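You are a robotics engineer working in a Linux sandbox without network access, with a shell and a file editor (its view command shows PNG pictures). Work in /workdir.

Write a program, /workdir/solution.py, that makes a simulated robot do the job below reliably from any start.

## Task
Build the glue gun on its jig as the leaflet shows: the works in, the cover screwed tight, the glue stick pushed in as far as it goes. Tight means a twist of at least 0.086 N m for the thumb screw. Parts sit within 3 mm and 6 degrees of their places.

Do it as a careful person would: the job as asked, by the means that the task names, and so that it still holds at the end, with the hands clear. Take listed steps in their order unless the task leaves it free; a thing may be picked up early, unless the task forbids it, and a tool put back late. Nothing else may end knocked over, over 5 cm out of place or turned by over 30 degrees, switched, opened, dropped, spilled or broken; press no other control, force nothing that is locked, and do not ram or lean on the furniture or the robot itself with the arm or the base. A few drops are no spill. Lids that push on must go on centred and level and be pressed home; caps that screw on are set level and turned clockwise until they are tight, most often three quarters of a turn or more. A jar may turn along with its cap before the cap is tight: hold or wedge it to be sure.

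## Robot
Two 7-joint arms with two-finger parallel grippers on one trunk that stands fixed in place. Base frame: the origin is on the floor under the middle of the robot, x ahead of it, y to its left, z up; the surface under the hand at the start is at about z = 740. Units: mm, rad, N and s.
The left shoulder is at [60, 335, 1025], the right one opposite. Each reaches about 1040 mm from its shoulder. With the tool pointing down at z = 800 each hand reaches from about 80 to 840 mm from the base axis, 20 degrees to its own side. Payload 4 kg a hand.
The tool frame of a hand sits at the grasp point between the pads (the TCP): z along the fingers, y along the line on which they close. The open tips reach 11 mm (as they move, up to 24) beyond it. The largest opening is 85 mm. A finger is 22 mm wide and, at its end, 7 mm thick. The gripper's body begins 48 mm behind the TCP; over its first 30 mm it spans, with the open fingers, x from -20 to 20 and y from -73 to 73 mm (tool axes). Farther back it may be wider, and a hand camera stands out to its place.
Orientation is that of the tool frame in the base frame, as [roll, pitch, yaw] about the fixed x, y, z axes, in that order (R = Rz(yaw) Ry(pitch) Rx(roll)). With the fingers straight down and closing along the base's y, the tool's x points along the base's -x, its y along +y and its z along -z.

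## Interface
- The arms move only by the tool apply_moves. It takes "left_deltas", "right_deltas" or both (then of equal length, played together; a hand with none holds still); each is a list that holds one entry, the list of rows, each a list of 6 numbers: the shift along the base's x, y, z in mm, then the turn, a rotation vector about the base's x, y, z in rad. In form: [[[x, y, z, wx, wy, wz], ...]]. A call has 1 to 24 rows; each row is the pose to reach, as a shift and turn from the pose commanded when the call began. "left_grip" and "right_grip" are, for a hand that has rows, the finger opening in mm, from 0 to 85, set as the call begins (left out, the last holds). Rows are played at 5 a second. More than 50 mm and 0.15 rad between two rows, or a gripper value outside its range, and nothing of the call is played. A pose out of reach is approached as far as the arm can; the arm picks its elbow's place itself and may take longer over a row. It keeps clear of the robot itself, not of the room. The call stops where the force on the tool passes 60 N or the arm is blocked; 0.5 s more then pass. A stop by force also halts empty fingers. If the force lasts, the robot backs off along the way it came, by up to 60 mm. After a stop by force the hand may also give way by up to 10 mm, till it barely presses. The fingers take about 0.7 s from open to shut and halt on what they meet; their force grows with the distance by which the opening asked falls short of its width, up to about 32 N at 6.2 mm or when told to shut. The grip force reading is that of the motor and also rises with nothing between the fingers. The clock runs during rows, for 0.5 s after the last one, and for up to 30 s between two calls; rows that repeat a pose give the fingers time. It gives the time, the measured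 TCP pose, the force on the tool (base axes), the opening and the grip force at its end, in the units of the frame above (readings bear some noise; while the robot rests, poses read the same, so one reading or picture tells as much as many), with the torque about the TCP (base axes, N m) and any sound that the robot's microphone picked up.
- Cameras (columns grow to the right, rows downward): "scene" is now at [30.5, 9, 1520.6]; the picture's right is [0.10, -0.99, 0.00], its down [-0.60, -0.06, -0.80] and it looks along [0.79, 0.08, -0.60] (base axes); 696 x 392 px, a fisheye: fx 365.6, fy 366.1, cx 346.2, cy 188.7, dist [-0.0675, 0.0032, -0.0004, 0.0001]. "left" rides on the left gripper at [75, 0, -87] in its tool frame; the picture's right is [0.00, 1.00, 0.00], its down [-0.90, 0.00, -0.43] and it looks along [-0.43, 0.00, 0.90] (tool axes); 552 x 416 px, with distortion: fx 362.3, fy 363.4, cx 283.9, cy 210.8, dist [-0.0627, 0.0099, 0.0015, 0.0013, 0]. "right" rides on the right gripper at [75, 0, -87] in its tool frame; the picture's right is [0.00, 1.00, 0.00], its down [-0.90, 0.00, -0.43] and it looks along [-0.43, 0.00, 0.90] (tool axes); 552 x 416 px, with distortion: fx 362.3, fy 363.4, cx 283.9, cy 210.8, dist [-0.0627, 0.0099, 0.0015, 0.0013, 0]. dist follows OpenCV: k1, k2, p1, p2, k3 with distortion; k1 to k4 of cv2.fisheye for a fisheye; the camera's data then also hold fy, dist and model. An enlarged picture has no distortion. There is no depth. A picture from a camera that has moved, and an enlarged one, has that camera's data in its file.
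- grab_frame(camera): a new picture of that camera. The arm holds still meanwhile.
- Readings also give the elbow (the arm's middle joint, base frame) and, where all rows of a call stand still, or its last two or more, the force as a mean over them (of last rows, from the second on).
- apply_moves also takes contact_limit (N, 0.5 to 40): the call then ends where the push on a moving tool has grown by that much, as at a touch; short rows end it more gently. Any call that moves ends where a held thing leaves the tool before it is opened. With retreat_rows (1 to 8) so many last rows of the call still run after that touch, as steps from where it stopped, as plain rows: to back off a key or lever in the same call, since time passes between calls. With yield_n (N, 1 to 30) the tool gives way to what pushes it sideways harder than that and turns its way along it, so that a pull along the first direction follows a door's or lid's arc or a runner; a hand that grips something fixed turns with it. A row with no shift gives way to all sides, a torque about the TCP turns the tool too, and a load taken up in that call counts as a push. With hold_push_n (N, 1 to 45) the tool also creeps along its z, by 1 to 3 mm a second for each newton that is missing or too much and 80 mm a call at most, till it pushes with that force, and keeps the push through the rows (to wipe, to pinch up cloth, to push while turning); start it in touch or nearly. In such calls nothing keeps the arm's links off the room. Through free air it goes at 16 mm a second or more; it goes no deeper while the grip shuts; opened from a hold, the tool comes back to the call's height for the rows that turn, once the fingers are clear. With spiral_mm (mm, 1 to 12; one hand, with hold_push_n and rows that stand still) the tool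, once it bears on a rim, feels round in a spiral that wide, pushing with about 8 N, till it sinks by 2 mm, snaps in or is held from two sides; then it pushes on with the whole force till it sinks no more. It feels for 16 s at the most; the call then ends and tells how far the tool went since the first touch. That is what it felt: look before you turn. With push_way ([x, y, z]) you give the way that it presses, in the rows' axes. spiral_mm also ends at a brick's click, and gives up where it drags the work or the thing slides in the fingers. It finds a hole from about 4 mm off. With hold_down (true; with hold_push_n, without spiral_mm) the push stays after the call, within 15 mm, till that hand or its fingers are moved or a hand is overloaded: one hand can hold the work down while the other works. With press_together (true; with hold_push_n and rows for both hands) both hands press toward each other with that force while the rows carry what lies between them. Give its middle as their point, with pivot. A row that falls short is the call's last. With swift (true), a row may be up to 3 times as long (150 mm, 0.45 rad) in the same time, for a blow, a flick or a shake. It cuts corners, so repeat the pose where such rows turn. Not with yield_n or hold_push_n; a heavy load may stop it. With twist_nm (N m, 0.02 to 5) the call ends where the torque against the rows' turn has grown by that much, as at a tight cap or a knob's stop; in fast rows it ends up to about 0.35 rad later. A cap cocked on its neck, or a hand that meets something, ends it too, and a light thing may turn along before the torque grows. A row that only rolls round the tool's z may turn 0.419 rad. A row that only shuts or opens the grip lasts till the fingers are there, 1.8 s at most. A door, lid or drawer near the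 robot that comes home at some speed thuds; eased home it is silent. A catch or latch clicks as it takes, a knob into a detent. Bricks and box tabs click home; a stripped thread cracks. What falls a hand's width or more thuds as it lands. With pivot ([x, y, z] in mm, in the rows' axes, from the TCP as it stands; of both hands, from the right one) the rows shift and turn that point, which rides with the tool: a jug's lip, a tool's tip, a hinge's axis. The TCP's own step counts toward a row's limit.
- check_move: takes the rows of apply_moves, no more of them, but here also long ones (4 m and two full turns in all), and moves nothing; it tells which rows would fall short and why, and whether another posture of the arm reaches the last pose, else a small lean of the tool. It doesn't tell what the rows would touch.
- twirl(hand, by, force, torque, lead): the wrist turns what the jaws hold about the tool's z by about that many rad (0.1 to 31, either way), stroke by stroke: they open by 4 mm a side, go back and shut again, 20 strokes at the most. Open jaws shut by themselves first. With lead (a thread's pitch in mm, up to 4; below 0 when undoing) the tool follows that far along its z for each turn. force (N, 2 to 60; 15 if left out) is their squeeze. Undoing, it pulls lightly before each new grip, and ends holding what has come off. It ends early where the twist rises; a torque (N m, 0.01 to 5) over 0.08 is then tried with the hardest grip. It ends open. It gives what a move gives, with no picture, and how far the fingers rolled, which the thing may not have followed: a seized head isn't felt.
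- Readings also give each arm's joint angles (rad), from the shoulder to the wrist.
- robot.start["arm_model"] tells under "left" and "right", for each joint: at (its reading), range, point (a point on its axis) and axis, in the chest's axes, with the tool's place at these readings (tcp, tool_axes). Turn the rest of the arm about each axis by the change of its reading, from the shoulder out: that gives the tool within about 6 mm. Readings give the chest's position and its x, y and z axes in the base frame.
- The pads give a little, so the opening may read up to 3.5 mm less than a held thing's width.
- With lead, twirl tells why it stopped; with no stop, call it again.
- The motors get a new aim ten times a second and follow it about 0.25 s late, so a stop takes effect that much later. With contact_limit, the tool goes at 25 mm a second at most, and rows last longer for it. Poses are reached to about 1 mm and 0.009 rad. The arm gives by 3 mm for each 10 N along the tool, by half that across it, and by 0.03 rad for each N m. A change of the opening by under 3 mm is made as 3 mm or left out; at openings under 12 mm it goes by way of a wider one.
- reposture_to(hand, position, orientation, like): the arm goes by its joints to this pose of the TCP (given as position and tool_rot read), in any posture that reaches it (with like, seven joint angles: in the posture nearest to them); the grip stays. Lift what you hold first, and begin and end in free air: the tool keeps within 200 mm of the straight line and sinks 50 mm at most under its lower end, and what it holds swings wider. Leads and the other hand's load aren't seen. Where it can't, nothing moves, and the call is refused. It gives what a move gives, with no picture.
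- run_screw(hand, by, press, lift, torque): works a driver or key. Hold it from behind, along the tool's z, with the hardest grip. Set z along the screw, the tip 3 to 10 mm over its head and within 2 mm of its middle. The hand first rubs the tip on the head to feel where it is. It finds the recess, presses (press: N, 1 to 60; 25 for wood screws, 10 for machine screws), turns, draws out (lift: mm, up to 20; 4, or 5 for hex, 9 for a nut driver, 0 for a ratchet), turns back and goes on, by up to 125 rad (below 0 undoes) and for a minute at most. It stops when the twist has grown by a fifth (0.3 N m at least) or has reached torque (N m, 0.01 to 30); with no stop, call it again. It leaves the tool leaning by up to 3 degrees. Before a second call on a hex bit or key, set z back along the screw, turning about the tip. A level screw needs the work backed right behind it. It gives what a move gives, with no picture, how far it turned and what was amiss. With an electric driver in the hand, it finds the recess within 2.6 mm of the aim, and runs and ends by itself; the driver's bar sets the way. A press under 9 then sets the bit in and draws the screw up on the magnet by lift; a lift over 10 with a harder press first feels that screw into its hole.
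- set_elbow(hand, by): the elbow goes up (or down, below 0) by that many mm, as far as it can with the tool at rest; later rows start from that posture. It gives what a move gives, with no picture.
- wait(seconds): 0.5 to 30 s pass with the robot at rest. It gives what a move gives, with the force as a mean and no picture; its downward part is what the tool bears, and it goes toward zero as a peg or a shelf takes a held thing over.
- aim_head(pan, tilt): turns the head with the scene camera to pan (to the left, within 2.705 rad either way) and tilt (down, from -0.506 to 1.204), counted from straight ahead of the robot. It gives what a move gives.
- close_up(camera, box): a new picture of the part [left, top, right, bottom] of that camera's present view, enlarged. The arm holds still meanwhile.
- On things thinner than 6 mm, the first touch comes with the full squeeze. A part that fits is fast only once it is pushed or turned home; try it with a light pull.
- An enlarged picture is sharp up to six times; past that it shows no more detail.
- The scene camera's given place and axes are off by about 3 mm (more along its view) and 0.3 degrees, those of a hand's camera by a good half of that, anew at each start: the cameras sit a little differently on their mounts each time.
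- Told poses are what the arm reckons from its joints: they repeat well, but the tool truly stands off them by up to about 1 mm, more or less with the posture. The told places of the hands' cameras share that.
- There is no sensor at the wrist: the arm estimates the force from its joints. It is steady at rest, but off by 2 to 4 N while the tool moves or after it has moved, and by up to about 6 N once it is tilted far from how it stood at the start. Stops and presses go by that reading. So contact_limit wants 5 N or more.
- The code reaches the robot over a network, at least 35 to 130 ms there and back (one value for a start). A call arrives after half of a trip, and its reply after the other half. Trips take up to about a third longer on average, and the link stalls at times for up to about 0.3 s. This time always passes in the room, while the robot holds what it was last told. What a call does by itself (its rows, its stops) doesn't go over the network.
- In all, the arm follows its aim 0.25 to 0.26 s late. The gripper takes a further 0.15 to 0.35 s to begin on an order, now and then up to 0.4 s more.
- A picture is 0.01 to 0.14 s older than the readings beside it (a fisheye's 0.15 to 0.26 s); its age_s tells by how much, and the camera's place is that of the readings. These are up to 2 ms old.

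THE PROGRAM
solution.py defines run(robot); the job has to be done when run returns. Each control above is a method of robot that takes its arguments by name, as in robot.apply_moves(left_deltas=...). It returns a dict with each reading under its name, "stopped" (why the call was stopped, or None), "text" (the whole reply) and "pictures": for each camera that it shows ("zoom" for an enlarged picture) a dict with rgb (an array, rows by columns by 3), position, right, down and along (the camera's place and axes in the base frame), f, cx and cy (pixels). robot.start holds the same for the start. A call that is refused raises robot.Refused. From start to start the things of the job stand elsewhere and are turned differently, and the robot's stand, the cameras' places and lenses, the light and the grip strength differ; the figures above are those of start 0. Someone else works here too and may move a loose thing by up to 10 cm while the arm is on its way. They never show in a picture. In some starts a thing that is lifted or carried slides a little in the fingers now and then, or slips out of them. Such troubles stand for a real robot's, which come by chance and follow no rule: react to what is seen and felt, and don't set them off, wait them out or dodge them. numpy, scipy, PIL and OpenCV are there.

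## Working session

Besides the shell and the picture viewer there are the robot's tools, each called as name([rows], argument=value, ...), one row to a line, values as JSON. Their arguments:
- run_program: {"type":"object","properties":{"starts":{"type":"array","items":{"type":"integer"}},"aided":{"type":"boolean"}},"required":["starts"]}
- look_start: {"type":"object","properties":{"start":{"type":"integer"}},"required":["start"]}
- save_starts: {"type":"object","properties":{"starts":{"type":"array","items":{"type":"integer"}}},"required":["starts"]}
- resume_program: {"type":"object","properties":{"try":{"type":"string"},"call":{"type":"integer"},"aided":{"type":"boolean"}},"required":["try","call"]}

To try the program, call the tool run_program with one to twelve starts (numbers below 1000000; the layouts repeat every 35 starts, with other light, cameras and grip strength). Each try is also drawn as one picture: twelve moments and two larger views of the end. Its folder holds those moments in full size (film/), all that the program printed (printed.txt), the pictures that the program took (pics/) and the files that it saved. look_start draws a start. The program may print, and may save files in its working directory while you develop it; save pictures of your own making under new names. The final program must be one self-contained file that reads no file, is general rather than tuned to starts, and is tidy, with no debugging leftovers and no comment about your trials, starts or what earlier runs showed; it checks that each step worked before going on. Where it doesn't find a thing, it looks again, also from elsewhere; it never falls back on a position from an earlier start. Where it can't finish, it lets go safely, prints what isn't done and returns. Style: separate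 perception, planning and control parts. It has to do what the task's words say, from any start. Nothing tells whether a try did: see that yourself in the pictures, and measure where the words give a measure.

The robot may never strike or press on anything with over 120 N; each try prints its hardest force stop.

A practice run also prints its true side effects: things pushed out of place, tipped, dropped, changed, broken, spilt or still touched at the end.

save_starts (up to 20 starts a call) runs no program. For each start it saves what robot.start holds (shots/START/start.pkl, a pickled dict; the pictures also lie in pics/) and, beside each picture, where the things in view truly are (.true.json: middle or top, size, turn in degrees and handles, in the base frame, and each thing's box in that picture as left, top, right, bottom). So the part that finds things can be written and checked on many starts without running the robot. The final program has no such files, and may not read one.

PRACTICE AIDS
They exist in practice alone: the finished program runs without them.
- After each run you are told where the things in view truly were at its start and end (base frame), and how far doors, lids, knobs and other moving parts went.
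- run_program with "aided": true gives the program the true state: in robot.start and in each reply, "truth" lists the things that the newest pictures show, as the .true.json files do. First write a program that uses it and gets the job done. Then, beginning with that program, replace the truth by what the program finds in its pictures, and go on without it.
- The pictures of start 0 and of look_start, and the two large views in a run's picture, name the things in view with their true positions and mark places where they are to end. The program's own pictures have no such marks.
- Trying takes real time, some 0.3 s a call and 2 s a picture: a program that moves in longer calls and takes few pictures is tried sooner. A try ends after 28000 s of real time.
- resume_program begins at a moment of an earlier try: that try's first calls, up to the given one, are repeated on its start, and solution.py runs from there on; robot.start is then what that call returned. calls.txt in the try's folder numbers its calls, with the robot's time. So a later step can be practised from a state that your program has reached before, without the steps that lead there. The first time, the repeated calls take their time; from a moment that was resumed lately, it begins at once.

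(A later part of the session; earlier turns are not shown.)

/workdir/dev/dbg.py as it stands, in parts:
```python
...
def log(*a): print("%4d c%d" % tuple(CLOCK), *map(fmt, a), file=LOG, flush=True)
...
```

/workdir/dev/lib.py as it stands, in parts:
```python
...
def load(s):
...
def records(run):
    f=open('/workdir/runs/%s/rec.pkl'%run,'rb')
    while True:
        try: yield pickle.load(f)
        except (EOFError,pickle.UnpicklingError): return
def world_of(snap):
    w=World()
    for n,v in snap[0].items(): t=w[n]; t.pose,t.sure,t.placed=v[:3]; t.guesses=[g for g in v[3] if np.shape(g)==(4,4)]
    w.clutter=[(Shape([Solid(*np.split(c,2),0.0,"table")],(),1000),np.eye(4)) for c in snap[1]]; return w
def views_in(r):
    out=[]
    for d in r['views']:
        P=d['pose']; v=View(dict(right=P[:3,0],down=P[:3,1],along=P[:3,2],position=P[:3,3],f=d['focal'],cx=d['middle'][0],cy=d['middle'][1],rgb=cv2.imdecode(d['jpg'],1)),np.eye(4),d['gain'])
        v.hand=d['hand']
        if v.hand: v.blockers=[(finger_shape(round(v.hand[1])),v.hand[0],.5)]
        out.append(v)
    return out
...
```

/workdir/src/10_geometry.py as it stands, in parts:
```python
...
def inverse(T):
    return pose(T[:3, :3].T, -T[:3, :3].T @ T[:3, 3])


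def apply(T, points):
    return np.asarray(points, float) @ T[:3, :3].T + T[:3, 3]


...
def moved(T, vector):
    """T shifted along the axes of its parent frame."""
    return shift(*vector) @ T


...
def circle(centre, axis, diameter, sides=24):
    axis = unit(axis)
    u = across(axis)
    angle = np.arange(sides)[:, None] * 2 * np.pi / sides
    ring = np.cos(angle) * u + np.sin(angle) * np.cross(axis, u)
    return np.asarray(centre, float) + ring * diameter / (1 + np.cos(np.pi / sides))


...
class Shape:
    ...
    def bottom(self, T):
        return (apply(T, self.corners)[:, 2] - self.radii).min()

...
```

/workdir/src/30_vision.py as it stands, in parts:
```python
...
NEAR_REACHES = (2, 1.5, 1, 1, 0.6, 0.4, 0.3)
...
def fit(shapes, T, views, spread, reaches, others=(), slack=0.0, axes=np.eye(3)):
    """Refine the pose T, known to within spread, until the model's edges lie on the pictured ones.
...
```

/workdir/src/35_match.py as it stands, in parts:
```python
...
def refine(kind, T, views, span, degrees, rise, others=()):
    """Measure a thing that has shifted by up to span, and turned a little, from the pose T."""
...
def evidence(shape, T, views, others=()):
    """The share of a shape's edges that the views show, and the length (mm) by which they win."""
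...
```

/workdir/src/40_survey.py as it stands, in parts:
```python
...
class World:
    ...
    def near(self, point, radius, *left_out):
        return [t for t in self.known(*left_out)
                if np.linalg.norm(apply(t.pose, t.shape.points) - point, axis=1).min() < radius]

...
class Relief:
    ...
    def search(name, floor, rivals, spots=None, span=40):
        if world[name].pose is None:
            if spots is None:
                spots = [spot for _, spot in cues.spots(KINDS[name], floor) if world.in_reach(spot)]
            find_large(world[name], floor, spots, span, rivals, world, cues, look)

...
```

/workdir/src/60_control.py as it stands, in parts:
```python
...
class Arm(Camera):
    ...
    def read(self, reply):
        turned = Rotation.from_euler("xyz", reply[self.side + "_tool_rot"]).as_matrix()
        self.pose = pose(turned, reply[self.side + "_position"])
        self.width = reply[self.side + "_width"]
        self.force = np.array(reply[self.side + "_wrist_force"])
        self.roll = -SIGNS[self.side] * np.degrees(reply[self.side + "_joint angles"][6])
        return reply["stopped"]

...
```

```bash
cd /workdir && sed -n '/== the guide/,/== the carr/p' runs/039_start1/log.txt | cut -c1-140 | head -40; sed -n '/== the trigger/,/== the charg/p' runs/039_start15/log.txt | grep -v lower | cut -c1-150 | head -34; cat dev/q18.py
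```

```text
 145 c92 == the guide
 152 c96   measure guide ok (0.60 0.85 True) at [589.7  58.9 748.9] moved [-0.7  1.4 -0.1] up (-0.00 1.00 0.00) (n10 n11)
 152 c96  plan guide (left 22 stage 15.77 39 49) 1.5s
 168 c102  pick ((0.75 50.25) (0.69 0.39)) width 22.00 
 176 c105   held ((0.80 23.96) (0.89 28.09)) [ 0.1  0.  -0.  -0.  -1.2  0. ] n12
 180 c107   lower -0.50 xy [ 0.  -0.2 -0.  -0.   0. ] F [-3.   2.2  2.3]
 191 c113   measure guide ok (0.66 0.81 False) at [450.1   0.  749.8] moved [0.1 0.2 0.3] up (-0.00 0.00 1.00) (n13 n14)
 191 c113  plan guide (right 18 final 2.55 0 0) 0.1s
 204 c119  pick ((0.68 49.20) (0.83 0.09)) width 18.10 
 212 c122   held ((0.79 34.68) (0.79 34.72)) [-0.1 -0.1 -0.  -0.1  0.3  0.2] n15
 212 c122   anchor housing (0.51 189.13) [ 0.3 -0.1  0.2] rise 0.63 
 218 c125    feel again 2 False [-1.5 -1.3  9.3]
 218 c125   lower 5.09 xy [ 0.7  0.6 -0.2 -0.2 -0.1] F [-1.5 -1.3  9.3]
 226 c128   lower 5.19 xy [-0.3 -0.5 -0.  -0.1 -0. ] F [ 0.5 -0.7  0.9]
 235 c131   lower 5.39 xy [ 0.7  0.4 -0.  -0.1 -0.2] F [-0.5 -0.7  0.7]
 237 c134   held ((0.78 33.33) (0.79 34.64)) [-0.2  0.1 -0.2 -0.  -0.  -0.1] n16
 237 c134   anchor housing (0.52 204.93) [ 0.3 -0.5 -0.1] rise -0.06 
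 244 c137    feel again 2 True [0.3 0.1 0.4]
 244 c137   lower 5.40 xy [ 0.6  0.4  0.  -0.1 -0.1] F [0.3 0.1 0.4]
 252 c140   lower 5.40 xy [ 0.2 -0.1  0.1 -0.   0.1] F [-0.4 -0.2  0.8]
 261 c143   lower 5.40 xy [ 0.9  0.8  0.1 -0.   0.2] F [ 0.1 -0.4  0.1]
 263 c146   held ((0.79 35.38) (0.79 35.46)) [ 0.5  0.1  0.2 -0.1  0.  -0. ] n17
 263 c146   anchor housing (0.53 211.01) [-0.1 -0.  -0.1] rise 0.40 
 269 c149    feel again 2 False [-2.5 -1.2  9.3]
 269 c149   lower 5.03 xy [ 0.7  0.4 -0.  -0.1 -0.1] F [-2.5 -1.2  9.3]
 277 c152   lower 5.03 xy [-0.1 -0.1 -0.2 -0.1 -0. ] F [ 0.4 -0.8  0.9]
 286 c155   lower 5.23 xy [ 0.6  0.1  0.2 -0.1 -0.1] F [ 0.6 -0.4  0.3]
 287 c156  LAY DOWN 18.10
 295 c159    feel again 2 True [ 0.7 -1.   0.6]
 295 c159   lower -0.42 xy [ 0.4  0.2  0.2 -0.1  0.1] F [ 0.7 -1.   0.6]
 304 c165   measure guide ok (0.76 0.81 False) at [450.5   0.3 750.2] moved [ 0.1 -0.1  0.6] up (-0.00 -0.00 1.00) (n18 n19)
 304 c165  plan guide (right 18 final 1.55 0 0) 0.1s
 314 c170  pick ((0.68 48.22) (0.31 0.06)) width 18.10 
 322 c173   held ((0.80 36.12) (0.80 36.20)) [-0.7 -0.3 -0.  -0.1  0.1 -0.2] n20
 322 c173   anchor housing (0.54 219.92) [0.  0.  0.1] rise -0.07 
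 328 c176    feel again 2 True [ 0.2 -0.6  1. ]
 328 c176   lower 5.48 xy [ 0.5  0.3 -0.2  0.1  0.1] F [ 0.2 -0.6  1. ]
 336 c179   lower 5.48 xy [ 0.1  0.3 -0.1  0.1  0.1] F [ 0.2 -0.7  1.5]
 345 c182   lower 5.68 xy [ 0.5  0.7 -0.1  0.  -0.1] F [0.6 0.4 1. ]
 347 c185   held ((0.81 36.88) (0.81 36.97)) [ 0.2  0.   0.2 -0.1  0.1  0.1] n21
 345 c198 == the trigger
 353 c202   measure trigger ok (0.53 0.91 True) at [516.  127.4 753.4] moved [ 3.4 -0.5 -2.8] up (0.17 0.17 0.97) (n36 n37)
 353 c202  plan trigger (right 12.40 final 3.61 14 0) 0.8s
 366 c207  pick ((0.46 29.91) (0.30 0.22)) width 13.60 
 369 c209   held ((0.37 11.47) (0.48 28.02)) [ 0.   0.1 -2.4  0.3  5.3  0.7] n38
 369 c209   anchor housing (0.67 402.17) [-0.1  0.   0.1] rise 0.57 
 376 c213    feel again 3 True [-1.8 -1.  -0.3]
 395 c222   held ((0.29 -1.07) (0.39 8.84)) [-0.6  0.1 -0.1  0.8 -0.5  7.3] n39
 395 c222   anchor housing (0.72 502.66) [0.8 0.7 0.2] rise 0.45 
 401 c225    feel again 2 True [ 0.7 -1.3  1. ]
 420 c234   held ((0.35 4.93) (0.42 12.32)) [-0.7 -0.  -0.1  0.  -0.1 -0.3] n40
 420 c234   anchor housing (0.71 490.99) [-0.1 -0.3 -0.1] rise 0.11 
 425 c237    feel again 2 True [0.7 0.5 0.4]
 443 c244  LAY DOWN 12.80
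 450 c247    feel again 2 True [ 1.3  0.6 -0.4]
 459 c253   measure trigger ok (0.55 0.40 True) at [411.2 -51.7 747.5] moved [ 1.4 -2.3  1.1] up (-0.02 0.05 1.00) (n41 n42)
 459 c253  plan trigger (right 12.40 final 2.35 2 0) 0.1s
 470 c258  pick ((0.57 60.18) (0.49 0.34)) width 13.60 
 472 c259    ! apply_moves stopped in row 5 (right hand): the held thing left the tool; the commanded pose is now the measured one ()
 472 c259   TRAVEL SHORT right [-113.    14.4   24.9    0.6   -1.     3.4] goal [656.1 -74.9 818.3] [656.5 -18.7  70.7  26.3] roll -9.63
 472 c259  LAY DOWN 0.00
 481 c265   measure trigger NOTFOUND (0.24 0.36 True) at [525.5 -65.2 760.7] moved [0. 0. 0.] up (-0.01 0.02 1.00) (n43 n44)
 486 c270 find_large cover ([ 617. -329.  755.] [ 617. -330.  755.])
 486 c273 find_large right board ([ 638. -326.  752.] [ 642. -327.  752.] [ 640. -327.  752.])
 486 c276 find_large left board ([630. 161. 748.] [630. 162. 748.] [630. 161. 748.])
 486 c278 find_large leaflet ([877. -86. 872.] [866. -85. 872.])
 486 c299 find_parts ((trigger [ 563. -117.  768.] (34 29 24)) (charging module [678. 259. 750.] (80)) (cell [466.  58. 749.] (168)) (stick [ 752. -32
 515 c303   anchor housing (0.67 518.34) [0.3 0.  0. ] rise -0.42 
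 515 c303   measure trigger NOTFOUND (0.35 0.04 True) at [ 563.1 -116.8  768.4] moved [0. 0. 0.] up (-0.90 -0.44 0.00) (n45 n46)
 524 c307   anchor housing (0.70 647.40) [ 0.5  0.1 -0. ] rise -0.20 
 524 c307   measure trigger NOTFOUND (0.32 0.37 True) at [ 567.3 -115.7  765.9] moved [0. 0. 0.] up (0.99 0.11 -0.00) (n47 n48)
 532 c311   anchor housing (0.65 803.41) [-0.1 -0.2 -0. ] rise -0.15 
 532 c311   measure trigger NOTFOUND (0.37 0.00 True) at [ 626.2 -104.5  768.4] moved [0. 0. 0.] up (-0.90 -0.44 -0.00) (n49 n50)
 551 c315   TRAVEL SHORT right [37.5 -9.4 -6.9  2.6  1.5 -6.8] goal [449.  297.5 917.6] [685.8  65.   69.4  28.3] roll 63.71
exec(open('/workdir/dev/lib.py').read())
cv2.setNumThreads(1); ims=[]; labs=[]
for a in sys.argv[1:]:
    run,c=a.split(':')
    R=[r for r in records(run) if r['what'] in('held','anchor') and r['call']==int(c)]
    r=R[0]; W=world_of(r['world']); x=W[r['name']]; v=views_in(r)[0]; x.pose=measure_held(x,v.hand[0],v,r['doubt']); cov=W.uppermost
    e0=v.eye.copy(); remeasure_anchor(W,cov,R[1]['point'],[v]); print(a,cov.quality,v.eye-e0,x.pose[:3,2])
    im=drawv(v,[(cov.shape,cov.pose)],2,[(x.shape,x.pose,0)])
    t=Trace(v,x.shape,moved(x.pose,v.eye-e0))
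    for u in (v.project(t.points)+.5)*2-.5: cv2.circle(im,(int(u[0]*16),int(u[1]*16)),12,(255,0,0),-1,cv2.LINE_AA,4)
    ims.append(im); labs.append(a)
vz.save('/workdir/tmp/a.png',vz.sheet(ims,2,.9,labs))
```

```bash
cd /workdir && OMP_NUM_THREADS=1 python dev/q18.py 039_start1:122 039_start15:209 && echo ok
```

```text
039_start1:122 (np.float64(0.5018801435668705), np.float64(184.93625124513954)) [0.059 0.139 0.722] [-0.002 -0.003 -1.   ]
039_start15:209 (np.float64(0.67008561817859), np.float64(402.2047461210196)) [0.027 0.02  0.577] [-0.083 -0.035  0.996]
ok
```

View /workdir/tmp/a.png

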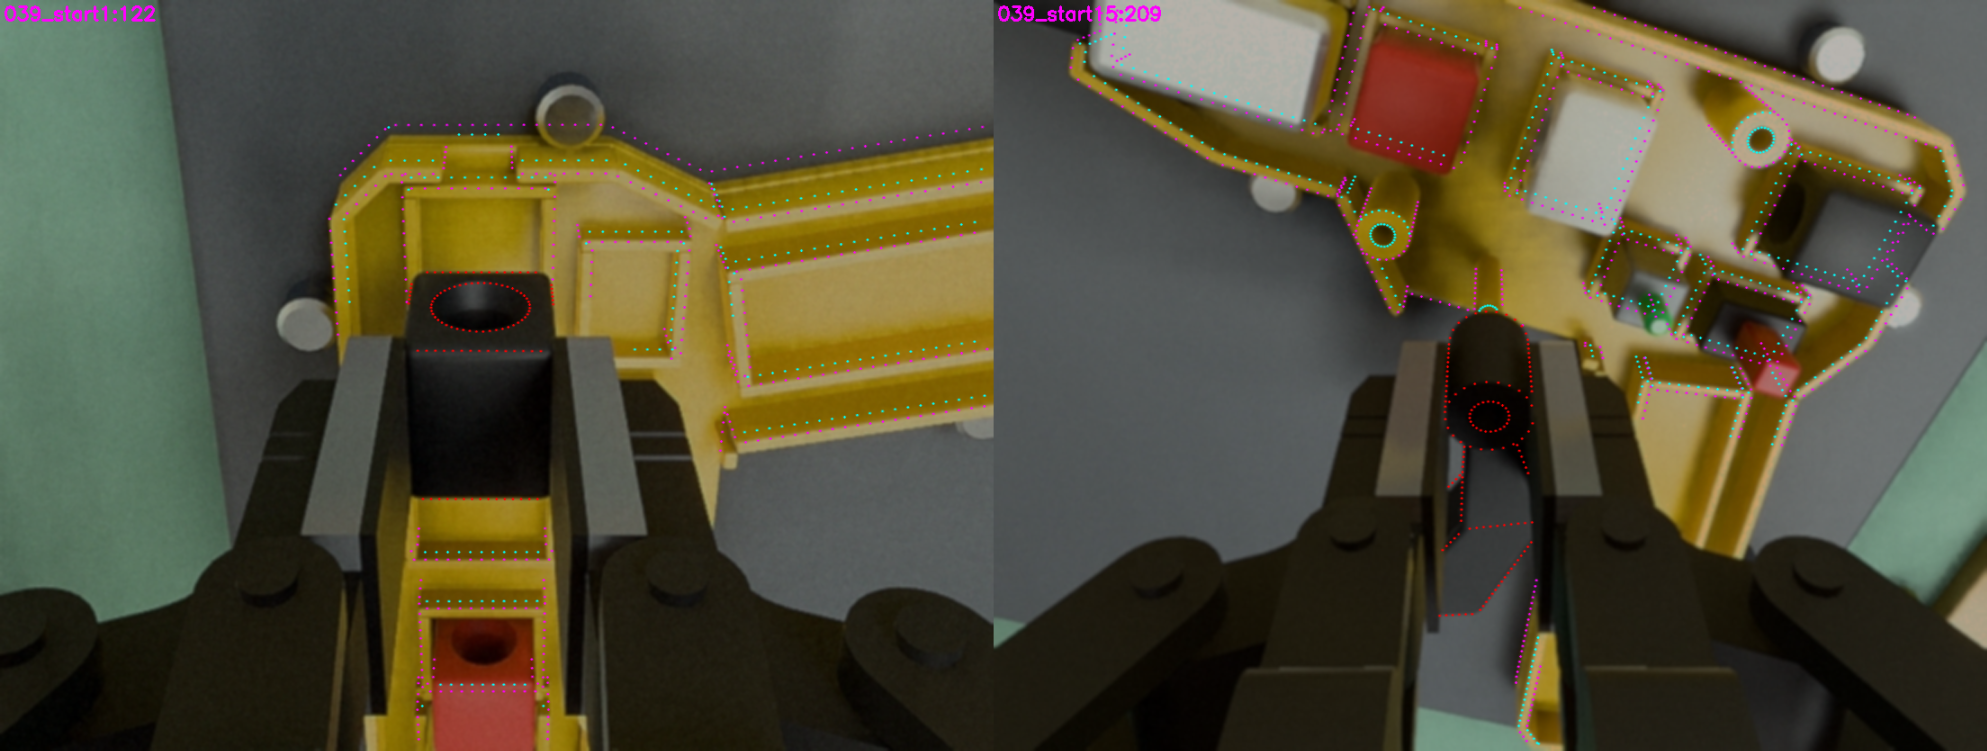

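```bash
cd /workdir && cat dev/lib.py | head -60; cat > dev/q19.py <<'E'
exec(open('/workdir/dev/lib.py').read())
import glob,time
from multiprocessing import Pool
cv2.setNumThreads(1)
def one(run):
    out=[]; held=None
    for r in records(run):
        if r['what']!='anchor' or len(r['views'])!=1 or r['name'] not in('housing','cover'): continue
        W=world_of(r['world']); a=W[r['name']]; views=views_in(r); P=a.pose; shape=a.shape
        others=[(t.shape,t.pose,.5) for t in W.near(r['point'],110,a) if t.shape.bottom(t.pose)>shape.bottom(a.pose)+1 and t.name!='leaflet']
        T=fit(shape,P,views,(1,1,1,.001,.001,.01),NEAR_REACHES,others); e=evidence(shape,T,views,others)
        if e[0]==0 or e[0]>.72: continue
        if e[0]<.6:
            F=refine(a.kind,P,views,4,1,1,others); T=max(T,F,key=lambda X:evidence(shape,X,views,others)[1]); e=evidence(shape,T,views,others)
        t=time.time(); res=[]
        for o in circle((0,0,0),Z,4,6):
            Q=fit(shape,moved(P,o),views,(1,1,1,.001,.001,.01),NEAR_REACHES[2:],others); res.append((evidence(shape,Q,views,others),Q))
        e2,Q=max(res,key=lambda x:x[0][1])
        d=np.linalg.norm(apply(Q@inverse(T),r['point'])[:2]-r['point'][:2])
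        out.append((run,r['call'],r['name'],e[0],e2[0],d,time.time()-t,np.linalg.norm((apply(Q@inverse(P),r['point'])-r['point'])[:2])))
    return out
if __name__=='__main__':
    runs=[d.split('/')[-1] for d in sorted(glob.glob('/workdir/runs/039_*'))]
    R=sum(Pool(2).map(one,runs),[])
    print(len(R),'mean t',np.mean([r[6] for r in R]))
    for r in R:
        if r[5]>.5 and r[4]>r[3]-.01: print(*[('%.2f'%x if isinstance(x,float) else x) for x in r])
    print(np.percentile([r[3] for r in R if r[2]=='housing'],[1,5,25,50]))
E
OMP_NUM_THREADS=1 timeout 560 python dev/q19.py
```

```text
import glob,pickle,sys,time,os
for _f in sorted(glob.glob('/workdir/src/*.py')): exec(compile(open(_f).read(),_f,'exec'))
sys.path.insert(0,"/workdir/dev"); import vz
np.set_printoptions(precision=3,suppress=True,linewidth=160)
def toolpose(p): return pose(Rotation.from_euler('xyz',p['rpy']).as_matrix(),p['tcp'])
def rgb(view): return (np.clip(view.light,0,1)**(1/2.2)*255).astype(np.uint8)
def drawv(view,items,scale=1,others=()):
    im=cv2.resize(rgb(view),None,fx=scale,fy=scale,interpolation=cv2.INTER_CUBIC)
    for shape,T in items:
        t=Trace(view,shape,T,others)
        for u,o in zip((view.project(t.points)+.5)*scale-.5,t.outline): cv2.circle(im,(int(u[0]*16),int(u[1]*16)),12,(255,0,255) if o else (0,255,255),-1,cv2.LINE_AA,4)
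    return im
TN = {"sleeve": "red stick sleeve", "carriage": "white feed carriage", "guide": "black stick guide", "heater": "heater", "pilot light": "pilot light module", "switch": "power switch",
      "trigger": "glue gun trigger", "cell": "battery cell", "screw": "thumb screw", "stick": "long glue stick", "charging module": "charging module", "housing": "glue gun housing", "cover": "glue gun cover"}
def mkview(r,gain=1):
    P=r['pose']; v=View(dict(right=P[:3,0],down=P[:3,1],along=P[:3,2],position=P[:3,3],f=r['focal'],cx=r['middle'][0],cy=r['middle'][1],rgb=cv2.imdecode(r['png'],1)),np.eye(4),gain)
    if r['cam']!='scene' and r['tag']!='cal': v.blockers=[(finger_shape(round(r['width'])),r['hand'],.5)]
    v.tag,v.cam,v.centre=r['tag'],r['cam'],r.get('centre'); return v
def datafiles(): return {int(f.split('_start')[1].split('/')[0]):f for f in sorted(glob.glob('/workdir/runs/*/data.pkl'))}
def load(s):
    d=pickle.load(open(datafiles()[s],'rb'))
    if s==19:
        from_=pickle.load(open('/workdir/data/fix19.pkl','rb'))
        for r in d['views']:
            if r['cam']=='left' and r['tag']!='cal': r['pose']=r['hand']@from_@inverse(r['hand'])@r['pose']
    g={}; w=mkview(d['views'][0]); g['scene']=white_balance(w,np.array([400,0,740.]),(50,300))
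    for cam in SIGNS: g[cam]=np.array(TABLE_TONE)/np.median(mkview([r for r in d['views'] if r['cam']==cam and r['tag']=='cal'][1]).light[20:200,230:320].reshape(-1,3),0)
    return [mkview(r,g[r['cam']]) for r in d['views']],d['truth']
def d6(A, B): return difference(A, B) * [1, 1, 1, 57.3, 57.3, 57.3]
def records(run):
    f=open('/workdir/runs/%s/rec.pkl'%run,'rb')
    while True:
        try: yield pickle.load(f)
        except (EOFError,pickle.UnpicklingError): return
def world_of(snap):
    w=World()
    for n,v in snap[0].items(): t=w[n]; t.pose,t.sure,t.placed=v[:3]; t.guesses=[g for g in v[3] if np.shape(g)==(4,4)]
    w.clutter=[(Shape([Solid(*np.split(c,2),0.0,"table")],(),1000),np.eye(4)) for c in snap[1]]; return w
def views_in(r):
    out=[]
    for d in r['views']:
        P=d['pose']; v=View(dict(right=P[:3,0],down=P[:3,1],along=P[:3,2],position=P[:3,3],f=d['focal'],cx=d['middle'][0],cy=d['middle'][1],rgb=cv2.imdecode(d['jpg'],1)),np.eye(4),d['gain'])
        v.hand=d['hand']
        if v.hand: v.blockers=[(finger_shape(round(v.hand[1])),v.hand[0],.5)]
        out.append(v)
    return out
import json
def picview(run,n,gain=1):
    d=json.load(open('/workdir/runs/%s/pics/%03d_zoom.json'%(run,n))); d['rgb']=cv2.imread('/workdir/runs/%s/pics/%03d_zoom.png'%(run,n))[...,::-1]
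    return View(d,np.eye(4),gain)
def wide_of(run):
    n=int(sorted(glob.glob('/workdir/runs/%s/pics/*_scene.png'%run))[1].split('/')[-1][:3])
    g=white_balance(picview(run,n+1),np.array([400,0,740.]),(50,300)); return picview(run,n+2,g)
182 mean t 0.16840619569296364
039_start0 848 cover 0.70 0.70 1.26 0.09 1.70
039_start1 62 housing 0.54 0.61 2.81 0.42 1.84
039_start1 122 housing 0.50 0.70 1.12 0.35 1.19
039_start1 134 housing 0.53 0.71 1.61 0.36 1.14
039_start1 146 housing 0.53 0.71 1.57 0.36 1.54
039_start1 173 housing 0.54 0.71 1.69 0.36 1.66
039_start1 448 cover 0.62 0.62 0.56 0.20 1.71
039_start1 464 cover 0.56 0.60 1.36 0.15 1.72
039_start1 531 cover 0.57 0.56 1.25 0.14 1.48
039_start1 536 cover 0.56 0.57 1.40 0.14 1.65
039_start1 879 cover 0.62 0.63 1.23 0.09 1.70
039_start14 1087 cover 0.68 0.68 1.13 0.11 1.09
039_start14 1092 cover 0.67 0.68 1.12 0.11 1.06
039_start15 728 cover 0.53 0.54 1.55 0.15 1.99
039_start19 161 housing 0.66 0.74 2.15 0.22 1.53
039_start19 562 cover 0.50 0.50 1.59 0.14 2.47
039_start19 783 cover 0.67 0.68 2.25 0.08 2.48
039_start2 771 cover 0.67 0.67 0.95 0.10 1.60
039_start3 375 cover 0.64 0.64 0.81 0.20 1.94
039_start3 388 cover 0.57 0.58 1.04 0.15 1.39
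039_start3 713 cover 0.69 0.70 1.00 0.10 1.45
039_start3 847 cover 0.67 0.67 1.06 0.09 1.05
039_start3 928 cover 0.70 0.70 1.05 0.09 1.29
039_start4 397 cover 0.60 0.59 0.63 0.15 1.22
039_start4 464 cover 0.50 0.51 1.33 0.14 1.39
039_start4 469 cover 0.50 0.51 1.12 0.15 1.19
039_start4 762 cover 0.69 0.69 0.87 0.10 1.16
039_start5 788 cover 0.70 0.70 0.84 0.09 0.98
039_start5 804 cover 0.60 0.61 1.62 0.08 2.19
039_start6 923 cover 0.60 0.59 0.50 0.11 0.99
039_start7 262 housing 0.72 0.80 1.75 0.17 1.66
039_start7 551 cover 0.54 0.55 1.03 0.15 1.56
039_start7 605 cover 0.53 0.56 1.49 0.14 1.66
039_start7 650 cover 0.71 0.70 0.83 0.11 0.60
039_start7 895 cover 0.64 0.65 1.94 0.08 2.18
039_start7 980 cover 0.64 0.65 1.50 0.08 2.06
[0.51  0.526 0.669 0.697]
```

```bash
cd /workdir && cat > tmp/st3.py <<'E'
import re,glob,sys,pickle,collections,numpy as np
for d in sorted(glob.glob('runs/039_start*')):
    st=pickle.load(open(sorted(glob.glob(d+'/state*.pkl'),key=lambda f:int(re.findall(r'state(\d+)',f)[0]))[-1],'rb'))
    L=open(d+'/log.txt').read().split('\n'); R=collections.defaultdict(list)
    for i,l in enumerate(L):
        if ' plan ' in l: side='left' if 'left' in l else 'right'
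        if '  held' in l and 'anchor' in L[i+1]:
            q=re.search(r'anchor (\w+( board)?) \(([\d.]+) ([-\d.]+)\) \[(.*)\] rise ([-\d.]+)',L[i+1])
            if float(q.group(3))>.55: R[side,q.group(1)].append(float(q.group(6)))
    for side in ('left','right'):
        h=st['arms'][side]['height_errors']
        print(d[14:],side,'two-view %.2f sd %.2f n%d'%(np.median(h),np.std(h),len(h)),*['| %s %.2f sd %.2f n%d'%(k,np.mean(R[side,k]),np.std(R[side,k]),len(R[side,k])) for k in('housing','cover') if R[side,k]])
E
python tmp/st3.py
```

```text
0 left two-view 0.93 sd 0.31 n30 | housing 0.84 sd 0.21 n7
0 right two-view -0.06 sd 0.42 n30 | housing -0.33 sd 0.07 n3 | cover 0.34 sd 0.37 n4
1 left two-view -0.33 sd 0.45 n12 | housing -0.81 sd 0.02 n3
1 right two-view 0.26 sd 0.32 n39 | housing -0.01 sd 0.26 n5 | cover 0.67 sd 0.62 n9
14 left two-view 0.59 sd 0.46 n40 | housing 0.36 sd 0.40 n13 | cover 0.95 sd 0.35 n4
14 right two-view 0.79 sd 0.31 n16 | housing 0.23 sd 0.00 n1 | cover 0.71 sd 0.00 n1
15 left two-view 0.45 sd 0.36 n9 | housing -0.10 sd 0.25 n2 | cover 0.28 sd 0.00 n1
15 right two-view 0.34 sd 0.29 n41 | housing 0.42 sd 0.20 n13 | cover 1.03 sd 0.41 n11
19 left two-view 0.52 sd 0.26 n12 | housing 0.79 sd 0.56 n2
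19 right two-view -0.08 sd 0.56 n40 | housing -0.19 sd 1.02 n7 | cover -0.03 sd 0.20 n4
2 left two-view 0.16 sd 0.35 n38 | housing -0.04 sd 0.26 n9 | cover 0.20 sd 0.24 n5
2 right two-view 1.05 sd 0.26 n10 | cover 1.36 sd 0.07 n3
3 left two-view 0.94 sd 0.34 n28 | housing 0.75 sd 0.26 n9
3 right two-view 0.50 sd 0.26 n11 | housing -0.14 sd 0.21 n2 | cover 0.46 sd 0.14 n3
4 left two-view -0.03 sd 0.30 n32 | housing -0.15 sd 0.17 n9 | cover 0.36 sd 0.00 n1
4 right two-view 0.35 sd 0.47 n13 | cover 0.49 sd 0.36 n2
5 left two-view 0.73 sd 0.32 n38 | housing 0.48 sd 0.20 n9 | cover 1.14 sd 0.03 n2
5 right two-view 0.61 sd 0.18 n9 | housing 0.31 sd 0.00 n1 | cover -0.03 sd 0.23 n2
6 left two-view 0.84 sd 0.30 n37 | housing 0.75 sd 0.28 n9 | cover 1.01 sd 0.21 n3
6 right two-view 0.79 sd 0.33 n5 | cover 0.57 sd 0.00 n1
7 left two-view 0.96 sd 0.31 n18 | housing 0.95 sd 0.45 n7 | cover 1.05 sd 0.13 n2
7 right two-view 0.59 sd 0.35 n33 | housing 0.46 sd 0.07 n3 | cover 0.31 sd 0.22 n4
8 left two-view 0.39 sd 0.25 n31 | housing 0.14 sd 0.20 n8 | cover 0.30 sd 0.00 n1
8 right two-view 1.09 sd 0.39 n8 | housing -0.07 sd 0.00 n1 | cover 2.04 sd 0.22 n4
```

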